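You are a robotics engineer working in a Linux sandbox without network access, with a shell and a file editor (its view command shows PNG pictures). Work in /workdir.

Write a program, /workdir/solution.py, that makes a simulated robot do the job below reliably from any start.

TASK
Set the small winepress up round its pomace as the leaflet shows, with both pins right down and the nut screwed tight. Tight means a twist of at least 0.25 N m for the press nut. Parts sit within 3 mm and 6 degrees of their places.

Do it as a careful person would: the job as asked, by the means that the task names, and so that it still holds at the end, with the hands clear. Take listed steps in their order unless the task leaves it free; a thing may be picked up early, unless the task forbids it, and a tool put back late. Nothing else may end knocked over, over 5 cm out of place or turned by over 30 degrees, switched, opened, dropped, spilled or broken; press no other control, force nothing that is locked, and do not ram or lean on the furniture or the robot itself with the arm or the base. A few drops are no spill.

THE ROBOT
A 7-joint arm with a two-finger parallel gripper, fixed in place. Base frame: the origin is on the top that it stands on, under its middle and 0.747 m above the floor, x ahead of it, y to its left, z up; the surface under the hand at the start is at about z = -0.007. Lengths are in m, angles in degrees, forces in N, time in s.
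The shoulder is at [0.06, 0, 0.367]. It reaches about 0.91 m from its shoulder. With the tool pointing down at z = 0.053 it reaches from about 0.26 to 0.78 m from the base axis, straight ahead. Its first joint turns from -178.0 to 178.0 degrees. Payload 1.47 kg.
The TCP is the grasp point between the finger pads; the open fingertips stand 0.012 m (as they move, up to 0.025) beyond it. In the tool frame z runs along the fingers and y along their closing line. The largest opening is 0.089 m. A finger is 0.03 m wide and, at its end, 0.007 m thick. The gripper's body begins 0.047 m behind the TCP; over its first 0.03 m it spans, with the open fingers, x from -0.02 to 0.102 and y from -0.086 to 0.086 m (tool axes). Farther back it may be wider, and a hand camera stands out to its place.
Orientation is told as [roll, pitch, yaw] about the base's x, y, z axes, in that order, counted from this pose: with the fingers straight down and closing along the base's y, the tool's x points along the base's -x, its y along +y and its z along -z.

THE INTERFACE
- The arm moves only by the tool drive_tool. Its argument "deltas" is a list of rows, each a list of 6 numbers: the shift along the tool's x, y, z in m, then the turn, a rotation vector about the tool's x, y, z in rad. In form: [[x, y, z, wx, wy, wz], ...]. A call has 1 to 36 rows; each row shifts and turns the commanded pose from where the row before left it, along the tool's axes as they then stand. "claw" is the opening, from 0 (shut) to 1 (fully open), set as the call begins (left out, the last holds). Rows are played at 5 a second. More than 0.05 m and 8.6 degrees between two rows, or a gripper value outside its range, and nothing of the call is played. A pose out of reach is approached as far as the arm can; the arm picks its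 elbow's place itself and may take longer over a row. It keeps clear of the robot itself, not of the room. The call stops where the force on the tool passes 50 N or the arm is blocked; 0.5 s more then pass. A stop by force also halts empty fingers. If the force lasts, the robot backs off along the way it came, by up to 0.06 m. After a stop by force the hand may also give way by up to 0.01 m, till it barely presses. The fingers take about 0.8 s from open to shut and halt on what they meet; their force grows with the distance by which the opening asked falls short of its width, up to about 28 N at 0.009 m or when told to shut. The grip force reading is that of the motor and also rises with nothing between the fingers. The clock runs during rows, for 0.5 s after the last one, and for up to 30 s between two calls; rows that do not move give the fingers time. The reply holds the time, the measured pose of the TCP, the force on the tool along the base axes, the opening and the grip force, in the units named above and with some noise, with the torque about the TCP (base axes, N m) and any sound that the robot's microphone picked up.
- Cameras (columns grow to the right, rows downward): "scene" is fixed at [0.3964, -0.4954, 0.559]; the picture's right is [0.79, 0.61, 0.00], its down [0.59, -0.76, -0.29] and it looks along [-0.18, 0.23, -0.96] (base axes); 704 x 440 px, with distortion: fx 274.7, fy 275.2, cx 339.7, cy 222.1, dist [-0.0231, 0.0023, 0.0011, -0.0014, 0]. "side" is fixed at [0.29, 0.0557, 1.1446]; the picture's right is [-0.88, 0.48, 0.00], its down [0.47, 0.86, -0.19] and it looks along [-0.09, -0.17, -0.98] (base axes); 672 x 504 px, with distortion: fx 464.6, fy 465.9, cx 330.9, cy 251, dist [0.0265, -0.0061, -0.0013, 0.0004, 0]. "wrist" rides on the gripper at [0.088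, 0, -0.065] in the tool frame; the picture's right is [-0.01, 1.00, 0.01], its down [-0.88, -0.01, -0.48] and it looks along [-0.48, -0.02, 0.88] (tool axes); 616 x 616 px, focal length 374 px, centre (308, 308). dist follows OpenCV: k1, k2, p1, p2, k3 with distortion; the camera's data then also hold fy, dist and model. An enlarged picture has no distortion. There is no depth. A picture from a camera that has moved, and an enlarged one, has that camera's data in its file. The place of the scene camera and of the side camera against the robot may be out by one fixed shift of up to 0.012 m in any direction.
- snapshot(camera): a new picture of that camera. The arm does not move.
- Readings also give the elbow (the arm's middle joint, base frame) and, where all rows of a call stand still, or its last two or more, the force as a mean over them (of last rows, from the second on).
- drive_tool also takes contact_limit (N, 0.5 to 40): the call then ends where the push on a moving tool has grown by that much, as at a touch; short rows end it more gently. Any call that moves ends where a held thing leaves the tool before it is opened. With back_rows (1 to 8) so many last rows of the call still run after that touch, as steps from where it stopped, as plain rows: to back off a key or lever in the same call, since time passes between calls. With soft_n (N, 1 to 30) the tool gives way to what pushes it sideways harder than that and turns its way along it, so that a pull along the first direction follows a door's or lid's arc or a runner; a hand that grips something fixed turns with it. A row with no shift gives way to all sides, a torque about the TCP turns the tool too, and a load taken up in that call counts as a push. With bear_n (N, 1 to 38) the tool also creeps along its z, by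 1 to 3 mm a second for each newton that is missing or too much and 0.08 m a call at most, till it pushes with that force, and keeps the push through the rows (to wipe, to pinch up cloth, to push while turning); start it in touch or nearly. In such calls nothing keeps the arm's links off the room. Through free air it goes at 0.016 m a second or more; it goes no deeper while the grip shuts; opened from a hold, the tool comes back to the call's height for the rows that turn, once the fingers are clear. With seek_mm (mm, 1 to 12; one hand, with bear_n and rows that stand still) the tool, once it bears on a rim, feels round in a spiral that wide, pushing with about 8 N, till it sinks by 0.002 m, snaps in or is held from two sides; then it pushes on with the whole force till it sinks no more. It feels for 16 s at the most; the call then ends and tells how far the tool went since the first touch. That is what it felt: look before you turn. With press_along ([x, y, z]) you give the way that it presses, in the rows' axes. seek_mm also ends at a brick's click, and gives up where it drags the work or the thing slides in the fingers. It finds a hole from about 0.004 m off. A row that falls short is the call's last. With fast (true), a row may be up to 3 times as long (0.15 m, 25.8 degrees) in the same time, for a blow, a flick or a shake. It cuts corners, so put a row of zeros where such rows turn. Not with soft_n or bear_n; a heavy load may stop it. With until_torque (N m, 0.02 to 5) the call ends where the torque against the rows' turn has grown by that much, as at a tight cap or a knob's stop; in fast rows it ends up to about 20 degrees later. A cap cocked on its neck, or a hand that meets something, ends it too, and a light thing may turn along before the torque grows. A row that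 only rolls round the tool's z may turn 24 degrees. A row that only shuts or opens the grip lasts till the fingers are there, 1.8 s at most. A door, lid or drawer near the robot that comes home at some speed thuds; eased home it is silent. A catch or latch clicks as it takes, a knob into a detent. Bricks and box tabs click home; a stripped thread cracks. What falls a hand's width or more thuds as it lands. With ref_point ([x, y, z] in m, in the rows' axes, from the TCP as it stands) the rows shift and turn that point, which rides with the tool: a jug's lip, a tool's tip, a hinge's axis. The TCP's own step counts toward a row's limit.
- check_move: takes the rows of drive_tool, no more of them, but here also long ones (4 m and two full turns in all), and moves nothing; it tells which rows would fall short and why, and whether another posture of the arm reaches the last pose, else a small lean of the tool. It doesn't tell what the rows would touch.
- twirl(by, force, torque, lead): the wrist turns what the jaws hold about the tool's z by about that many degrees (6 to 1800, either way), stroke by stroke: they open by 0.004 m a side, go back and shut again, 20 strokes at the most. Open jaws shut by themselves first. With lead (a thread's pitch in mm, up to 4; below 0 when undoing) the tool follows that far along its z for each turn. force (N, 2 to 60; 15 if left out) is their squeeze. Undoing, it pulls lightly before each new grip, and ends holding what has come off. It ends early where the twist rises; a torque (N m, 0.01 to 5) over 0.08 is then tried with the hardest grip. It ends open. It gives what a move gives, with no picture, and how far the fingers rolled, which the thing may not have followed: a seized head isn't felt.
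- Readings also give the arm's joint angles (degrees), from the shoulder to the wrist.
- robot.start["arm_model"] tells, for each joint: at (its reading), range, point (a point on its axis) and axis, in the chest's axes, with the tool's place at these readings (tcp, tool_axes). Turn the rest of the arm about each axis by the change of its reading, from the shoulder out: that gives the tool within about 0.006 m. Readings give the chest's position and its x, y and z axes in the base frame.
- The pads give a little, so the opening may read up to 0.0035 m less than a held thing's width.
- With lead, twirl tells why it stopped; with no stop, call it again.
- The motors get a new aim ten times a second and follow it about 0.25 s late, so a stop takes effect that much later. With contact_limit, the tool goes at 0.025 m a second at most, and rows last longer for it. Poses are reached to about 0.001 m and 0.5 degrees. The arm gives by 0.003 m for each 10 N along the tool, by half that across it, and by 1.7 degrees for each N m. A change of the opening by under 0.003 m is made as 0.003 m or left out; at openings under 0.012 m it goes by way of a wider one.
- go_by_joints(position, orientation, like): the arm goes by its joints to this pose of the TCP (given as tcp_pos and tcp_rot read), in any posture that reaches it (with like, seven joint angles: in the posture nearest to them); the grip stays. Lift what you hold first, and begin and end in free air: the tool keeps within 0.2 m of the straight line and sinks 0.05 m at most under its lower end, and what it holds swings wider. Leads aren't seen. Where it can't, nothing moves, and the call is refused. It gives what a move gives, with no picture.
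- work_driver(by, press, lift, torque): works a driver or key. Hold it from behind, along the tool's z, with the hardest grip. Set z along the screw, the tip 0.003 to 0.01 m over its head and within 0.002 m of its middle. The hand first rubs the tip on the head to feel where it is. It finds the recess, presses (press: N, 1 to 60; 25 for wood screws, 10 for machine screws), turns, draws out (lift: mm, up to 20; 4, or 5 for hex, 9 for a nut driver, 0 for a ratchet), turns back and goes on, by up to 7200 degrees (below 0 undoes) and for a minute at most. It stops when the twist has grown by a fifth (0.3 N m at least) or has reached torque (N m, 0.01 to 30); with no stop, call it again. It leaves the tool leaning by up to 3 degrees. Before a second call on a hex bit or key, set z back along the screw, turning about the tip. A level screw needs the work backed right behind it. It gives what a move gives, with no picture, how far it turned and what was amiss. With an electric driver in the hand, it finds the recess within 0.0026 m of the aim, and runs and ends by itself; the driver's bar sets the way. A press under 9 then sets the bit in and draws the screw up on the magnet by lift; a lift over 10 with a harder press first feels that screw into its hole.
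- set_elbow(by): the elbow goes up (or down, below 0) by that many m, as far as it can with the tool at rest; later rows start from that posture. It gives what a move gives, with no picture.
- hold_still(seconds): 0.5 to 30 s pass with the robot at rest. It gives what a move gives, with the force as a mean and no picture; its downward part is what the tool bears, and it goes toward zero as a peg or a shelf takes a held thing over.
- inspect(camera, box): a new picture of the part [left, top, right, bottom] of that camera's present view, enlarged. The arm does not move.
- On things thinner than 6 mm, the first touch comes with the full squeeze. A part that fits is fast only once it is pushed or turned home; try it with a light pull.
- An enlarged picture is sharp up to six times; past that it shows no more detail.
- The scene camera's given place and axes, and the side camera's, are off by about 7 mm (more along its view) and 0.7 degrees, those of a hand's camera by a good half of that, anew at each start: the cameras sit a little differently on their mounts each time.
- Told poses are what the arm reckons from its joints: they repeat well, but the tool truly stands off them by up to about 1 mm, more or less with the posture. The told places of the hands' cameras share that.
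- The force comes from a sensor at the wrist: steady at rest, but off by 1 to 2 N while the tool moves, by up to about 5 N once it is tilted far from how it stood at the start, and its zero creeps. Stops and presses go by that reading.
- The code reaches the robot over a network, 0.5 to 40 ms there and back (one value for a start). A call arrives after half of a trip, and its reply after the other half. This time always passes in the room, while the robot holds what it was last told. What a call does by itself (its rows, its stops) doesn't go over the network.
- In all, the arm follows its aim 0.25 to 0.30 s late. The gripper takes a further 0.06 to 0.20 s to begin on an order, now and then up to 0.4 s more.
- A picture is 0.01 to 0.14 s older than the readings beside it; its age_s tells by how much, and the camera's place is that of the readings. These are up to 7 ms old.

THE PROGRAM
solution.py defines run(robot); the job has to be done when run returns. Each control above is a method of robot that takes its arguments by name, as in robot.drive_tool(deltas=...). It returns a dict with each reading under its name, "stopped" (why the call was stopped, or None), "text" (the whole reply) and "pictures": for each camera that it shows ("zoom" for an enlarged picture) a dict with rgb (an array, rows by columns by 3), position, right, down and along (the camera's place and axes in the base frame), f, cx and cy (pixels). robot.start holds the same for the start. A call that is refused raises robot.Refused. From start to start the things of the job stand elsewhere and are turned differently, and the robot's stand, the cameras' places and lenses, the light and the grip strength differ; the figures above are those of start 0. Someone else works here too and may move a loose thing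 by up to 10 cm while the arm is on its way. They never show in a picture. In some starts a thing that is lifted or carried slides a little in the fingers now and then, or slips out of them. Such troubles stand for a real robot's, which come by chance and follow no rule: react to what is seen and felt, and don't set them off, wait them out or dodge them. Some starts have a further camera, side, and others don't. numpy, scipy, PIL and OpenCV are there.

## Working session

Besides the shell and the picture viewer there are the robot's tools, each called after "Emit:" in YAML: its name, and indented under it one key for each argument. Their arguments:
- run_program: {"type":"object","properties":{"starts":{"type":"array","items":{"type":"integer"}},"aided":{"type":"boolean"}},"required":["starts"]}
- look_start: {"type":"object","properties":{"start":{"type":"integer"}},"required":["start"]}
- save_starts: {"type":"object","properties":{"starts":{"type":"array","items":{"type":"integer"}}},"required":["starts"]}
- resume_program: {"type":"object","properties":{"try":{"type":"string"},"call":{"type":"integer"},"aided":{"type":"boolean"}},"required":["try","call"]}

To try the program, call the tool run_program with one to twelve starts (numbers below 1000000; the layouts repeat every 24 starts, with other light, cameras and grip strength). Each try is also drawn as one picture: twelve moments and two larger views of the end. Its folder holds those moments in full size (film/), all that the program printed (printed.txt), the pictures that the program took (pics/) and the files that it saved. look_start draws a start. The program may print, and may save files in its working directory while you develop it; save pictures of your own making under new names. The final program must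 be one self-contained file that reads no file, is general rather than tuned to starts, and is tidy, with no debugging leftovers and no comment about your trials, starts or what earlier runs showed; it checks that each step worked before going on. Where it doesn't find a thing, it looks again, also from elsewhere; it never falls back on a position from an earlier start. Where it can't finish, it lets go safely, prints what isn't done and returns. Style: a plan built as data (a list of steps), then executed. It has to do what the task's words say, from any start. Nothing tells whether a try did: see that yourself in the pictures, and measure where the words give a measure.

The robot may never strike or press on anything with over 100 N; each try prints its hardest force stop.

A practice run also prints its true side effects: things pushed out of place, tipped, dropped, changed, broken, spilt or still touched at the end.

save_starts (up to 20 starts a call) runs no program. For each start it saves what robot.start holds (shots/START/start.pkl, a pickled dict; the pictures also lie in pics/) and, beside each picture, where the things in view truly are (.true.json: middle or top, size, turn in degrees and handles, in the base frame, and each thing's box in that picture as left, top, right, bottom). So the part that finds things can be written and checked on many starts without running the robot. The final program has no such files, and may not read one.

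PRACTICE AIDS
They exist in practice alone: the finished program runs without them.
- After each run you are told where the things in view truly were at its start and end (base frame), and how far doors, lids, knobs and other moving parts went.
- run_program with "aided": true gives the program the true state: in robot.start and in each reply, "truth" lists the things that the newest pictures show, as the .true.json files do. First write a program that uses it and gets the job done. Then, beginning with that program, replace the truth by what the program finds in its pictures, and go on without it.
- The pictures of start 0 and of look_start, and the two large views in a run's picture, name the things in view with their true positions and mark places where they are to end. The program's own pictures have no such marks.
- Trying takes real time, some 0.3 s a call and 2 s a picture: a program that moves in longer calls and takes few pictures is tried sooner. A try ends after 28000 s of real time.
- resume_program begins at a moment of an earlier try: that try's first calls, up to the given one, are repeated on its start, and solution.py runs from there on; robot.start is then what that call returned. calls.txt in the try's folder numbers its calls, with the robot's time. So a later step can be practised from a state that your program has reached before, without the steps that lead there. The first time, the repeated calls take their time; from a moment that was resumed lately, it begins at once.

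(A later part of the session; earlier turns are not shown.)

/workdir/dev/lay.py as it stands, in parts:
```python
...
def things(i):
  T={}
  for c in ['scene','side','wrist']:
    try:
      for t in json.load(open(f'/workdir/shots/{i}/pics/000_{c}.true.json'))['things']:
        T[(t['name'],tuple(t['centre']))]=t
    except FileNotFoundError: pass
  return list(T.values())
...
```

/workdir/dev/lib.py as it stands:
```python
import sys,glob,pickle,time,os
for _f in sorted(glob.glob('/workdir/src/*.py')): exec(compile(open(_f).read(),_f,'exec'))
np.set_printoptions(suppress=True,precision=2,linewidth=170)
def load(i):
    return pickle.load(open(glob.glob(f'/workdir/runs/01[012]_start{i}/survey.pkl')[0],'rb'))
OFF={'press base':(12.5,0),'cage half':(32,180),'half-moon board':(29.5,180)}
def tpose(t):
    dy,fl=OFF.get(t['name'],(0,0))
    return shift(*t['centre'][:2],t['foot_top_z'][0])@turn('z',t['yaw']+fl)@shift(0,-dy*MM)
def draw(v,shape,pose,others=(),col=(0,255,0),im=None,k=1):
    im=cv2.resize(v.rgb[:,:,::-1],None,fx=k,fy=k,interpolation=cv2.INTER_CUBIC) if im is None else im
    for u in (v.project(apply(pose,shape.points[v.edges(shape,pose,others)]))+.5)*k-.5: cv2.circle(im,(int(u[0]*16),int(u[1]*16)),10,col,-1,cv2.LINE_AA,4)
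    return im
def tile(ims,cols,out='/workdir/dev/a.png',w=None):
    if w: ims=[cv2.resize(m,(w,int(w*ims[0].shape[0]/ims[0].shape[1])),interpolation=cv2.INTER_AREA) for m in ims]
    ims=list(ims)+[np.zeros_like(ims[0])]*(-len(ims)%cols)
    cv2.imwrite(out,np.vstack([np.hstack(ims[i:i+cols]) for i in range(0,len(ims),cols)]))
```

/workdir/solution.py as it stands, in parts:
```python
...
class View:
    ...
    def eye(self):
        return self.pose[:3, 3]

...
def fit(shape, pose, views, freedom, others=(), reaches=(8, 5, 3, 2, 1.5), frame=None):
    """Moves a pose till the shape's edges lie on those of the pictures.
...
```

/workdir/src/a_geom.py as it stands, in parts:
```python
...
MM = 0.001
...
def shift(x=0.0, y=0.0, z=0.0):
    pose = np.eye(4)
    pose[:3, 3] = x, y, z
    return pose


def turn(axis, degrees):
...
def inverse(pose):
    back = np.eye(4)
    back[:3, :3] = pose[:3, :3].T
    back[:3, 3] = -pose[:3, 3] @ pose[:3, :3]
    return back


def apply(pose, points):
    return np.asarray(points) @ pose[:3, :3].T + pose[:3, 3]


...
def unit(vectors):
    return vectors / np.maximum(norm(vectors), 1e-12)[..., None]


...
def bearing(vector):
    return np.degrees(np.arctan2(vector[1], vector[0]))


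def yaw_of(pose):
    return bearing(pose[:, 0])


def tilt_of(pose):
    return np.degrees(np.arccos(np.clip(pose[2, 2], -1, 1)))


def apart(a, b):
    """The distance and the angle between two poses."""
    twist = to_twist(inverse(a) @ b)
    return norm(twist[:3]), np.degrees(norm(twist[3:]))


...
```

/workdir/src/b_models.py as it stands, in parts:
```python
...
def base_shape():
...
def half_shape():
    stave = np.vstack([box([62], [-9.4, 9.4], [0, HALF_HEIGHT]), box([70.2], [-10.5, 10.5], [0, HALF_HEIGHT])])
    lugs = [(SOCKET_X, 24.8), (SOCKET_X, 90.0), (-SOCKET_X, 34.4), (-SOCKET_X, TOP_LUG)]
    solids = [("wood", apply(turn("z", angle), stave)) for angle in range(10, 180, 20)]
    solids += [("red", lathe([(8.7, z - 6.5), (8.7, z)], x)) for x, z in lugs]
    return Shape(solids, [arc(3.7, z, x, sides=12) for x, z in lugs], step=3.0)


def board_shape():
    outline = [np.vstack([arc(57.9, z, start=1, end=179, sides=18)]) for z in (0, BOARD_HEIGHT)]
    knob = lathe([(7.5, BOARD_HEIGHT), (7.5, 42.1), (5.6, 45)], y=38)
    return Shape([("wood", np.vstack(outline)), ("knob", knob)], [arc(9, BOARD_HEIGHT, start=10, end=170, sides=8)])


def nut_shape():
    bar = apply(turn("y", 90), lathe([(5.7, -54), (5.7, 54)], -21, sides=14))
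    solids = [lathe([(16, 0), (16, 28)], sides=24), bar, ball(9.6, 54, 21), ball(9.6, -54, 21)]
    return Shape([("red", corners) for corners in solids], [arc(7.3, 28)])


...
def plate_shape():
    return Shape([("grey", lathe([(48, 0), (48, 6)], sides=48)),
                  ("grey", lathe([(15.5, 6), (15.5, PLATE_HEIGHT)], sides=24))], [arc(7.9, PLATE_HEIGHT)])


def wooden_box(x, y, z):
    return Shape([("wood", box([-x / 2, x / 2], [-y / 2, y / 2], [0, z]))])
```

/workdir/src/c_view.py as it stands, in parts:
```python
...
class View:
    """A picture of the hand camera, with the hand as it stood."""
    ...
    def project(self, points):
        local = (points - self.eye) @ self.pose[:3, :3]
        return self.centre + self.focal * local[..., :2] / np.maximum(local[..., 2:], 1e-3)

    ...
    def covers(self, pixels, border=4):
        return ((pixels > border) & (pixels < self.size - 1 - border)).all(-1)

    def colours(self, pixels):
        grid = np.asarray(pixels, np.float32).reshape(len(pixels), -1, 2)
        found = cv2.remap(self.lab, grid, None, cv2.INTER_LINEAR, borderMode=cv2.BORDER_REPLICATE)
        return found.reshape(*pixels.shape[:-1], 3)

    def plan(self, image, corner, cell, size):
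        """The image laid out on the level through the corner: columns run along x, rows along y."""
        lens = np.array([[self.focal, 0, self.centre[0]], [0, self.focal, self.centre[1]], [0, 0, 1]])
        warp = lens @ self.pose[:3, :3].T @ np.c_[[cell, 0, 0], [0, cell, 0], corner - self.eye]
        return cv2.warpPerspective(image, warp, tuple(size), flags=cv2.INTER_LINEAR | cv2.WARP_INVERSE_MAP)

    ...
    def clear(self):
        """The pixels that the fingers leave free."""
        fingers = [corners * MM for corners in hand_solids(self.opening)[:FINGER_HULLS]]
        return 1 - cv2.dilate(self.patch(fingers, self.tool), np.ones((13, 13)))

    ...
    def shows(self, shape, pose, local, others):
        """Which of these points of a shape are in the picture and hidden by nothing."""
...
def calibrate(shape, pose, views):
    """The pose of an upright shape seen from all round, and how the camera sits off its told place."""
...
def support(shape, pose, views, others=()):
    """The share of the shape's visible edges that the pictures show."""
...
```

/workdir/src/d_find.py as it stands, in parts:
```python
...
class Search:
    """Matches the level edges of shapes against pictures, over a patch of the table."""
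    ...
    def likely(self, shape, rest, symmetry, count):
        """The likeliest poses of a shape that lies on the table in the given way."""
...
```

```bash
cd /workdir && cat > dev/q.py <<'EOF'
exec(open('/workdir/dev/lib.py').read())
sys.path.insert(0,'dev'); from lay import things
import collections
for i in range(24):
    D,T=load(i)
    A={(t['name'],tuple(np.round(t['centre'][:2],2))):t for t in things(i)+T}
    print(i,[(t['name'][-7:],t['centre'][:2],t['size']) for t in A.values() if t['name'] not in ('locking pin','press base','cage half','half-moon board','press block','pressure plate','press nut')])
EOF
python3 dev/q.py
```

```text
0 [('n block', [0.225, -0.678], [0.09, 0.04, 0.04]), ('leaflet', [0.519, -0.356], [0.42, 0.193, 0.265]), (' bottle', [0.68, 0.144], [0.08, 0.08, 0.31])]
1 [('leaflet', [0.553, 0.26], [0.42, 0.193, 0.265]), (' bottle', [0.327, 0.568], [0.08, 0.08, 0.31])]
2 [('leaflet', [0.621, -0.255], [0.42, 0.193, 0.265])]
3 [(' bottle', [0.665, 0.427], [0.08, 0.08, 0.31]), ('leaflet', [0.662, -0.093], [0.42, 0.193, 0.265])]
4 [('leaflet', [0.564, -0.071], [0.42, 0.193, 0.265])]
5 [('leaflet', [0.654, -0.199], [0.42, 0.193, 0.265])]
6 [(' bottle', [0.467, 0.602], [0.08, 0.08, 0.31])]
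7 [('leaflet', [0.614, -0.035], [0.42, 0.193, 0.265])]
8 [('leaflet', [0.66, -0.129], [0.42, 0.193, 0.265])]
9 [('leaflet', [0.605, -0.409], [0.42, 0.193, 0.265])]
10 [('leaflet', [0.629, 0.346], [0.42, 0.193, 0.265])]
11 [('leaflet', [0.636, -0.266], [0.42, 0.193, 0.265])]
12 [(' bottle', [0.65, 0.121], [0.08, 0.08, 0.31]), ('leaflet', [0.6, -0.361], [0.42, 0.193, 0.265])]
13 [('leaflet', [0.632, -0.177], [0.42, 0.193, 0.265])]
14 [('leaflet', [0.614, -0.353], [0.42, 0.193, 0.265]), (' bottle', [0.634, 0.114], [0.08, 0.08, 0.31])]
15 [('leaflet', [0.554, -0.145], [0.42, 0.193, 0.265]), ('n block', [0.415, -0.506], [0.09, 0.04, 0.04])]
16 [('leaflet', [0.618, -0.194], [0.42, 0.193, 0.265])]
17 [('leaflet', [0.687, -0.224], [0.42, 0.193, 0.265]), (' bottle', [0.732, 0.259], [0.08, 0.08, 0.31])]
18 [('leaflet', [0.615, -0.141], [0.42, 0.193, 0.265]), (' bottle', [0.679, 0.357], [0.08, 0.08, 0.31])]
19 [('leaflet', [0.598, -0.17], [0.42, 0.193, 0.265])]
20 [('leaflet', [0.686, -0.208], [0.42, 0.193, 0.265]), ('n block', [0.21, -0.238], [0.09, 0.04, 0.04])]
21 [('leaflet', [0.659, -0.068], [0.42, 0.193, 0.265])]
22 [('leaflet', [0.724, -0.168], [0.42, 0.193, 0.265])]
23 [('leaflet', [0.562, -0.373], [0.42, 0.193, 0.265]), ('n block', [0.025, -0.545], [0.09, 0.04, 0.04])]
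```

```bash
cd /workdir && cat >> dev/lib.py <<'EOF'
def truths(T):
    R={}
    for t in T:
        p=tpose(t)
        if not any(apart(p,q)[0]<.01 for q in R.get(t['name'],[])): R.setdefault(t['name'],[]).append(p)
    a,b=R['locking pin']; R['pin block']=[shift(*((a[:2,3]+b[:2,3])/2),R['press base'][0][2,3])@turn('z',bearing(a[:,3]-b[:,3]))]
    return R
def calibrated(i):
    D,T=load(i); R=truths(T); f=f'/tmp/cal{i}.pkl'
    V=[View(p,np.eye(4),tool,o) for tag,p,tool,o in D if tag!='start']
    if not os.path.exists(f):
        B=base_shape(); pickle.dump(calibrate(B,fit(B,R['press base'][0],V[-4:],(8,8,8,.01,.01,4),reaches=(14,10,6)),V),open(f,'wb'))
    p,m=pickle.load(open(f,'rb'))
    for v in V: v.pose=v.told@m
    return V,p,R
EOF
cat > dev/det1.py <<'EOF'
exec(open('/workdir/dev/lib.py').read())
S={'cage half':(half_shape(),360),'half-moon board':(board_shape(),360),'press block':(wooden_box(24,78,34),180),'pressure plate':(plate_shape(),0),'press nut':(nut_shape(),180),'pin block':(wooden_box(90,40,40),180)}
rows=[]
for i in map(int,sys.argv[2:]):
    V,pb,R=calibrated(i)
    se=Search(V[:6],(-.3,-1.0),(.95,1.0),pb[2,3],.0025)
    for n,(sh,sym) in S.items():
        tp=R[n]
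        for s,p in se.likely(sh,np.eye(4),sym,6):
            W=[v for v in V[:6] if v.covers(v.project(p[:3,3]),10)]
            p=fit(sh,p,W,(3,3,.01,.01,.01,4),reaches=(4,3,2))
            ok=any(apart(p,q)[0]<.008 and (sym==0 or abs((yaw_of(p)-yaw_of(q)+sym/2)%sym-sym/2)<10) for q in tp)
            cols=[]
            for v in W:
                idx=np.flatnonzero((unit(apply(inverse(p),v.eye)-sh.spots)*sh.normals).sum(1)>.4)
                idx=idx[v.shows(sh,p,sh.spots[idx],())]
                if len(idx): cols.append((sh.paints[idx],v.colours(v.project(apply(p,sh.spots[idx])))))
            rows.append(dict(i=i,n=n,s=s,ok=ok,sup=support(sh,p,W),cols=cols,err=min(apart(p,q)[0] for q in tp),p=p))
pickle.dump(rows,open(sys.argv[1],'wb'))
EOF
(python3 dev/det1.py /tmp/r0.pkl $(seq 0 11) & python3 dev/det1.py /tmp/r1.pkl $(seq 12 23); wait)
cat > dev/q.py <<'EOF'
exec(open('/workdir/dev/lib.py').read())
rows=pickle.load(open('/tmp/r0.pkl','rb'))+pickle.load(open('/tmp/r1.pkl','rb'))
for n in dict.fromkeys(r['n'] for r in rows):
    G=[r for r in rows if r['n']==n and r['ok']]; B=[r for r in rows if r['n']==n and not r['ok']]
    print(n,len(G),'err',np.max([r['err'] for r in G])*1000,'sup true',np.sort([r['sup'] for r in G])[:6],'false',np.sort([r['sup'] for r in B])[-8:])
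    for paint in set(G[0]['cols'][0][0]):
        M=[]
        for r in G:
            c=np.vstack([c[p==paint] for p,c in r['cols']]); m=np.median(c,0); M.append([m[0],np.hypot(*m[1:]),bearing(m[1:]),np.hypot(*m[1:])/(m[0]+16)])
        print('    ',paint,np.percentile(M,[0,10,50,90,100],axis=0).T.round(2).tolist())
EOF
python3 dev/q.py
```

```text
cage half 48 err 2.261257656405169 sup true [0.64 0.66 0.69 0.69 0.72 0.72] false [0.33 0.33 0.34 0.34 0.35 0.37 0.37 0.38]
     red [[23.94, 26.93, 32.02, 40.4, 48.22], [27.67, 31.84, 38.94, 49.06, 68.59], [16.75, 22.14, 32.38, 37.03, 43.29], [0.62, 0.67, 0.79, 0.98, 1.08]]
     wood [[23.38, 29.61, 39.73, 54.83, 75.66], [18.1, 20.52, 28.16, 36.63, 47.62], [47.93, 52.56, 64.83, 73.17, 78.93], [0.28, 0.38, 0.49, 0.62, 0.73]]
half-moon board 48 err 2.003585360137821 sup true [0.64 0.66 0.66 0.67 0.68 0.68] false [0.49 0.49 0.49 0.5  0.51 0.51 0.53 0.59]
     knob [[27.46, 31.73, 41.75, 54.89, 71.76], [22.86, 25.28, 30.42, 38.67, 46.4], [38.86, 48.98, 60.7, 68.92, 73.38], [0.37, 0.41, 0.53, 0.67, 0.69]]
     wood [[38.54, 41.57, 52.43, 67.05, 72.29], [20.04, 23.28, 28.88, 35.22, 44.91], [44.19, 55.79, 68.33, 81.26, 87.82], [0.3, 0.34, 0.41, 0.52, 0.55]]
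press block 48 err 2.345006261400143 sup true [0.77 0.78 0.8  0.84 0.85 0.85] false [0.64 0.65 0.66 0.67 0.67 0.69 0.71 0.76]
     wood [[60.65, 66.05, 76.69, 88.58, 95.96], [12.49, 14.77, 21.43, 27.68, 31.31], [48.31, 56.13, 79.92, 98.1, 113.81], [0.12, 0.15, 0.26, 0.31, 0.35]]
pressure plate 24 err 2.2292706890802547 sup true [0.81 0.81 0.84 0.86 0.87 0.87] false [0.35 0.35 0.35 0.36 0.37 0.38 0.39 0.4 ]
     grey [[45.34, 49.89, 58.28, 66.06, 71.86], [1.26, 2.53, 6.14, 10.79, 15.45], [-111.87, -29.91, 35.94, 117.46, 179.41], [0.02, 0.03, 0.09, 0.14, 0.18]]
press nut 24 err 2.015859613131959 sup true [0.77 0.81 0.85 0.87 0.87 0.87] false [0.46 0.46 0.47 0.48 0.48 0.48 0.48 0.49]
     red [[23.14, 30.38, 37.6, 43.74, 54.34], [33.03, 34.23, 44.95, 55.86, 60.35], [16.01, 20.33, 33.98, 39.02, 43.81], [0.69, 0.74, 0.82, 0.97, 1.09]]
pin block 24 err 2.5607382613330456 sup true [0.75 0.82 0.83 0.83 0.83 0.85] false [0.6  0.6  0.6  0.63 0.63 0.64 0.65 0.72]
     wood [[43.58, 49.87, 59.41, 69.24, 71.37], [18.04, 20.07, 24.42, 28.94, 37.66], [51.53, 62.15, 73.56, 85.99, 96.1], [0.24, 0.26, 0.34, 0.4, 0.45]]
```

```bash
cd /workdir && cat > dev/carve0.py <<'EOF'
exec(open('/workdir/dev/lib.py').read())
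ims=[]
for i in map(int,sys.argv[1:]):
    V,pb,R=calibrated(i); V=V[:6]+V[7:]
    t0=time.time()
    cell=.002; corner=np.array([-.3,-1.0,pb[2,3]]); size=(650,1000)
    blur=lambda im,mm:cv2.GaussianBlur(im,(0,0),mm*MM/cell)
    G=[];M=[]
    for v in V:
        g=v.plan(np.log(v.lab[...,0]+16),corner,cell,size); m=v.plan(v.clear,corner,cell,size)
        m=cv2.erode(m,np.ones((5,5)))
        g=(blur(g,1.5)-blur(g,4))*m
        g=g/np.sqrt(blur(g*g,5)+1e-6)
        G.append(g);M.append(m)
    bare=np.zeros((len(V),1000,650),np.float32)
    for a,b in itertools.combinations(range(len(V)),2):
        if (M[a]*M[b]).sum()<2000: continue
        n=blur(G[a]*G[b],14)
        bare[a]=np.maximum(bare[a],n); bare[b]=np.maximum(bare[b],n)
    print(time.time()-t0)
    rgb=sum(v.plan(v.rgb.astype(np.float32)*v.clear[...,None],corner,cell,size) for v in V[:6])/(sum(v.plan(v.clear,corner,cell,size) for v in V[:6])+1e-3)[...,None]
    ims+=[rgb[::-1,:,::-1].astype(np.uint8),cv2.applyColorMap((np.clip(bare.max(0),0,1)*255).astype(np.uint8)[::-1],cv2.COLORMAP_JET)]
tile(ims,6,w=325)
EOF
python3 dev/carve0.py 0 1 2 5 9 22
```

```text
0.42256641387939453
0.36912989616394043
0.3561546802520752
0.3520684242248535
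0.3773009777069092
0.4390437602996826
```

View /workdir/dev/a.png

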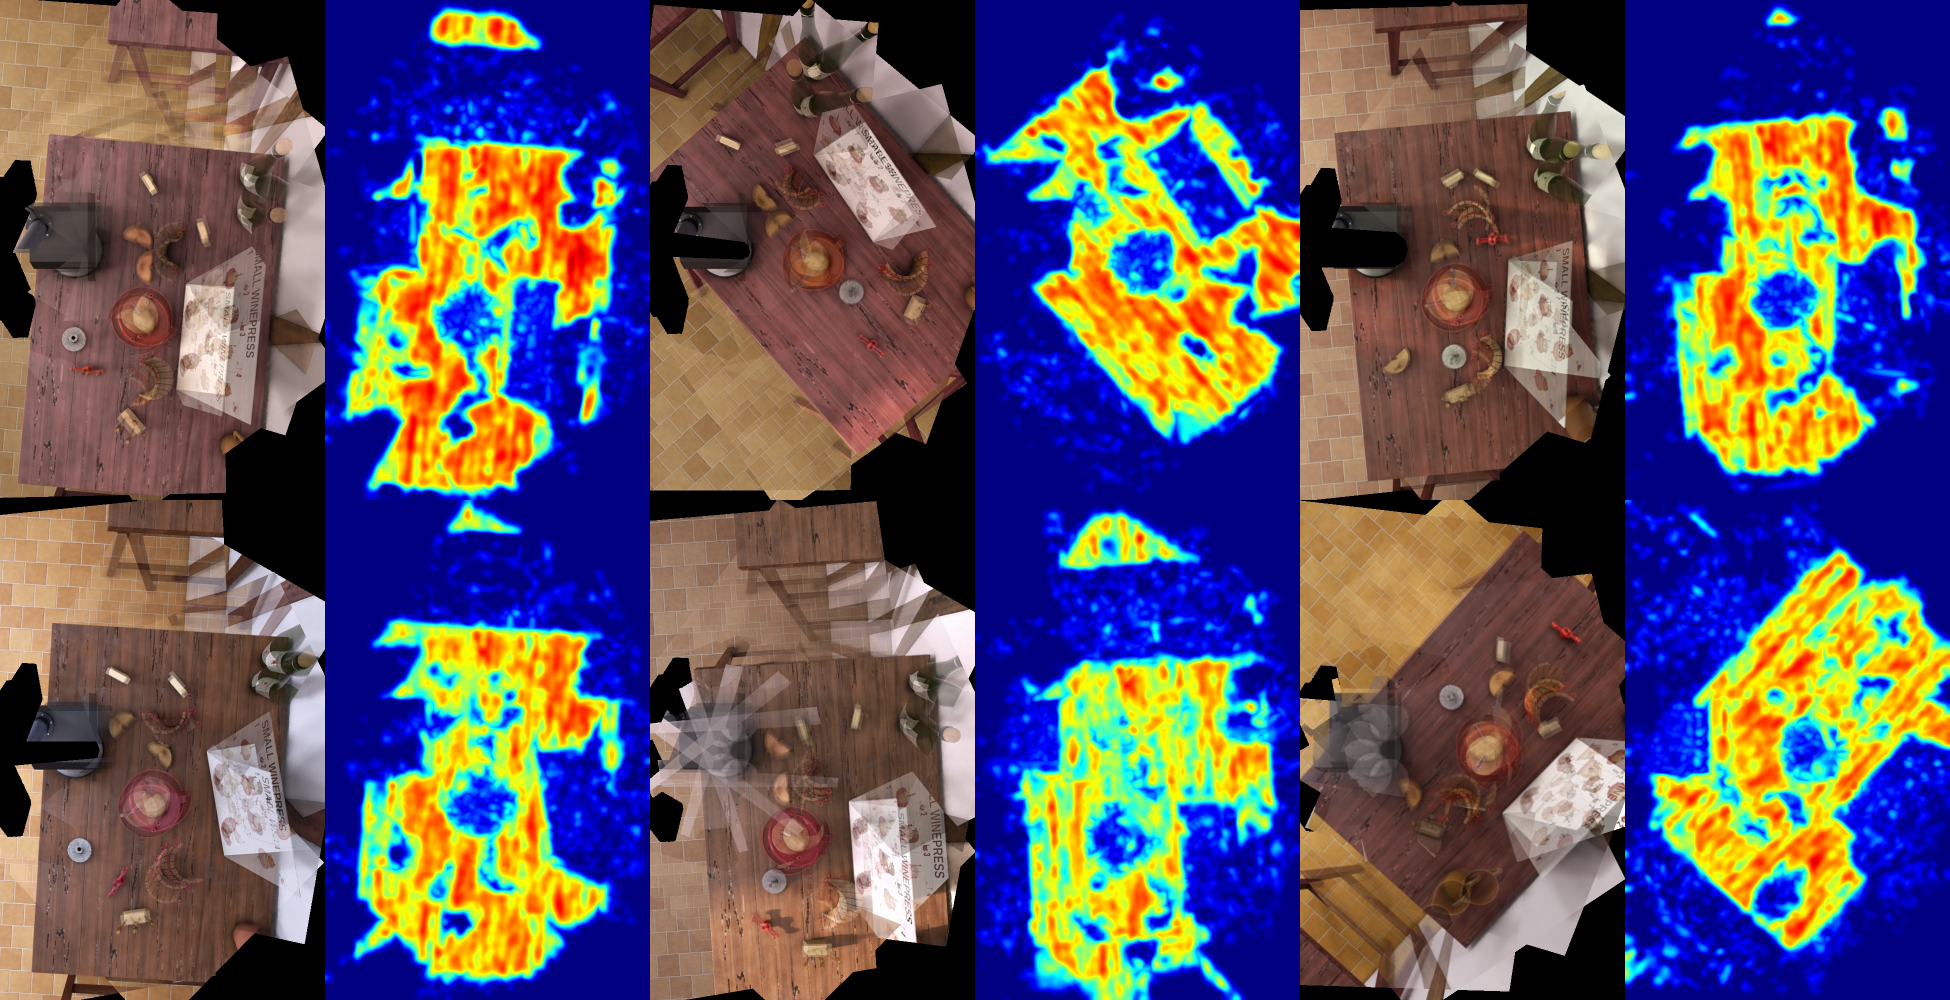

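```bash
cd /workdir && cat > dev/q.py <<'EOF'
exec(open('/workdir/dev/lib.py').read())
ims=[]
for i in (5,22,9):
  V,pb,R=calibrated(i)
  for z in (0.0,0.08,0.1):
    cell=.001; corner=np.array([-.25,-.25,z]); size=(550,500)
    rgb=sum(v.plan(v.rgb.astype(np.float32)*v.clear[...,None],corner,cell,size) for v in V)/(sum(v.plan(v.clear,corner,cell,size) for v in V)+1e-3)[...,None]
    im=np.clip(255*(rgb[::-1,:,::-1]/200)**.7,0,255).astype(np.uint8).copy()
    for x in range(0,550,50):
      for y in range(0,500,50): cv2.circle(im,(x,y),1 if (x,y)!=(250,250) else 3,(0,255,0),-1)
    ims.append(im)
tile(ims,3)
EOF
python3 dev/q.py
```

```text
(no output)
```

View /workdir/dev/a.png

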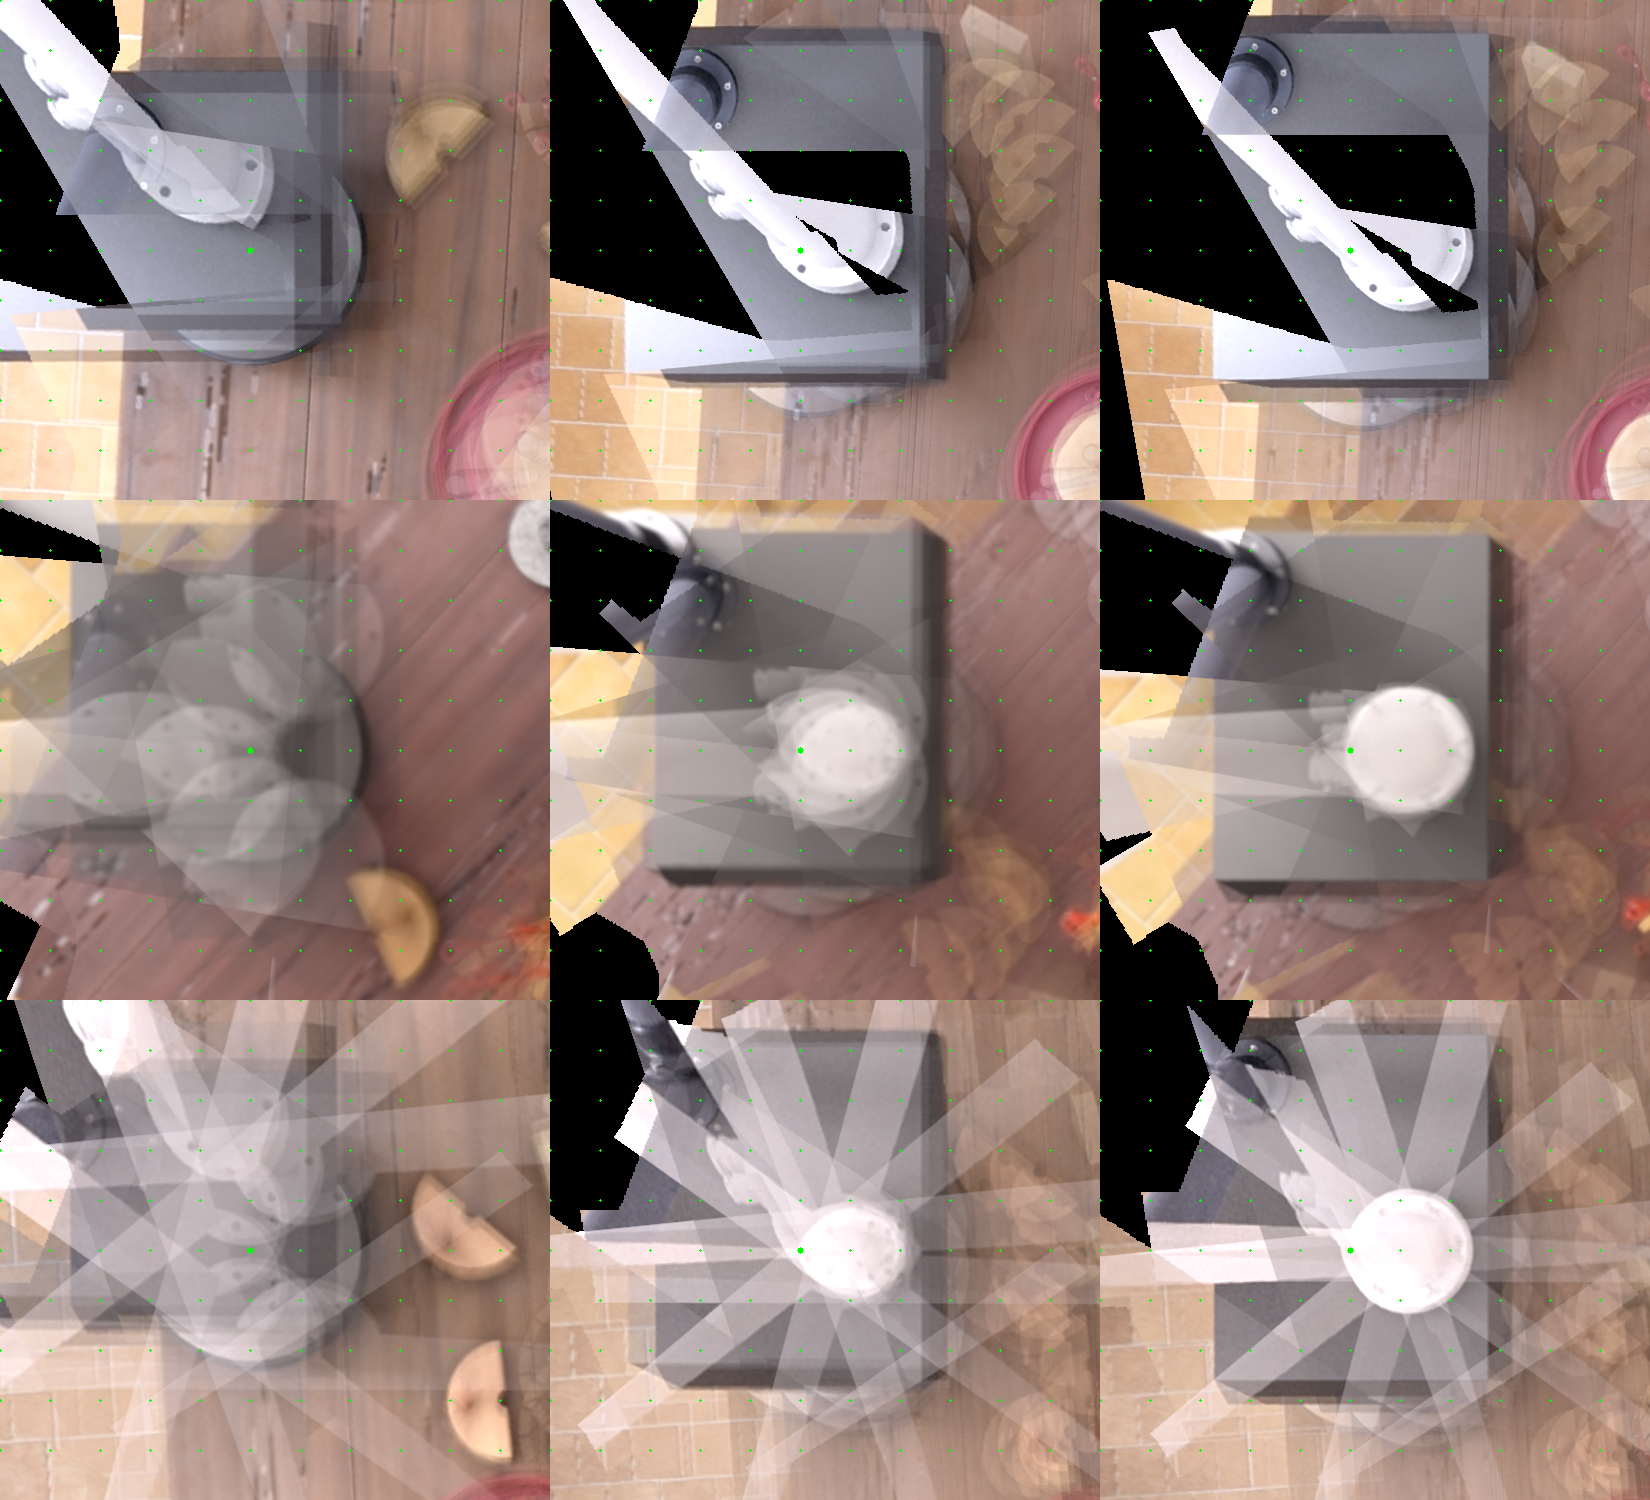

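```bash
cd /workdir && cat > dev/q.py <<'EOF'
exec(open('/workdir/dev/lib.py').read())
ims=[]
for i in range(24):
  V,pb,R=calibrated(i); v=V[2]
  im=v.rgb[:,:,::-1].copy()
  im[cv2.morphologyEx(v.clear,cv2.MORPH_GRADIENT,np.ones((3,3)))>0]=(0,255,0)
  c=inverse(v.tool)@v.pose
  print(i,c[:3,3]*1000,round(tilt_of(c),1),round(v.focal))
  cv2.putText(im,str(i),(10,40),0,1.2,(0,255,255),2);ims.append(im)
tile(ims,6,w=320)
EOF
python3 dev/q.py
```

```text
0 [ 88.85  -0.18 -65.59] 28.6 374
1 [ 93.66   1.43 -66.32] 28.0 408
2 [ 95.15  -3.34 -64.15] 26.9 416
3 [ 92.89  -4.14 -64.21] 35.9 338
4 [ 84.2  -0.9 -53.4] 33.8 350
5 [ 88.51  -5.17 -63.12] 26.8 389
6 [ 87.19   5.94 -66.84] 35.4 339
7 [ 97.01  -2.55 -73.02] 34.2 346
8 [ 88.09  -1.16 -57.99] 30.5 394
9 [ 87.22  -5.52 -67.18] 32.3 347
10 [ 91.58  -3.8  -75.81] 31.5 392
11 [ 90.15   2.24 -68.65] 33.6 348
12 [ 87.91   7.93 -66.89] 29.2 421
13 [ 90.79   0.47 -66.61] 27.5 355
14 [ 88.64   3.56 -61.86] 27.3 377
15 [ 89.56   0.6  -56.81] 28.0 339
16 [ 92.26  -2.23 -70.71] 30.9 368
17 [ 90.04  -4.71 -63.72] 36.1 396
18 [ 86.45  -5.52 -57.77] 30.0 357
19 [ 86.76  -1.39 -68.34] 29.6 405
20 [ 94.48  -2.67 -63.1 ] 28.7 343
21 [ 90.38  -3.09 -66.35] 28.1 389
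22 [ 92.45  -5.03 -62.05] 33.6 339
23 [ 88.95   5.55 -66.96] 29.4 367
```

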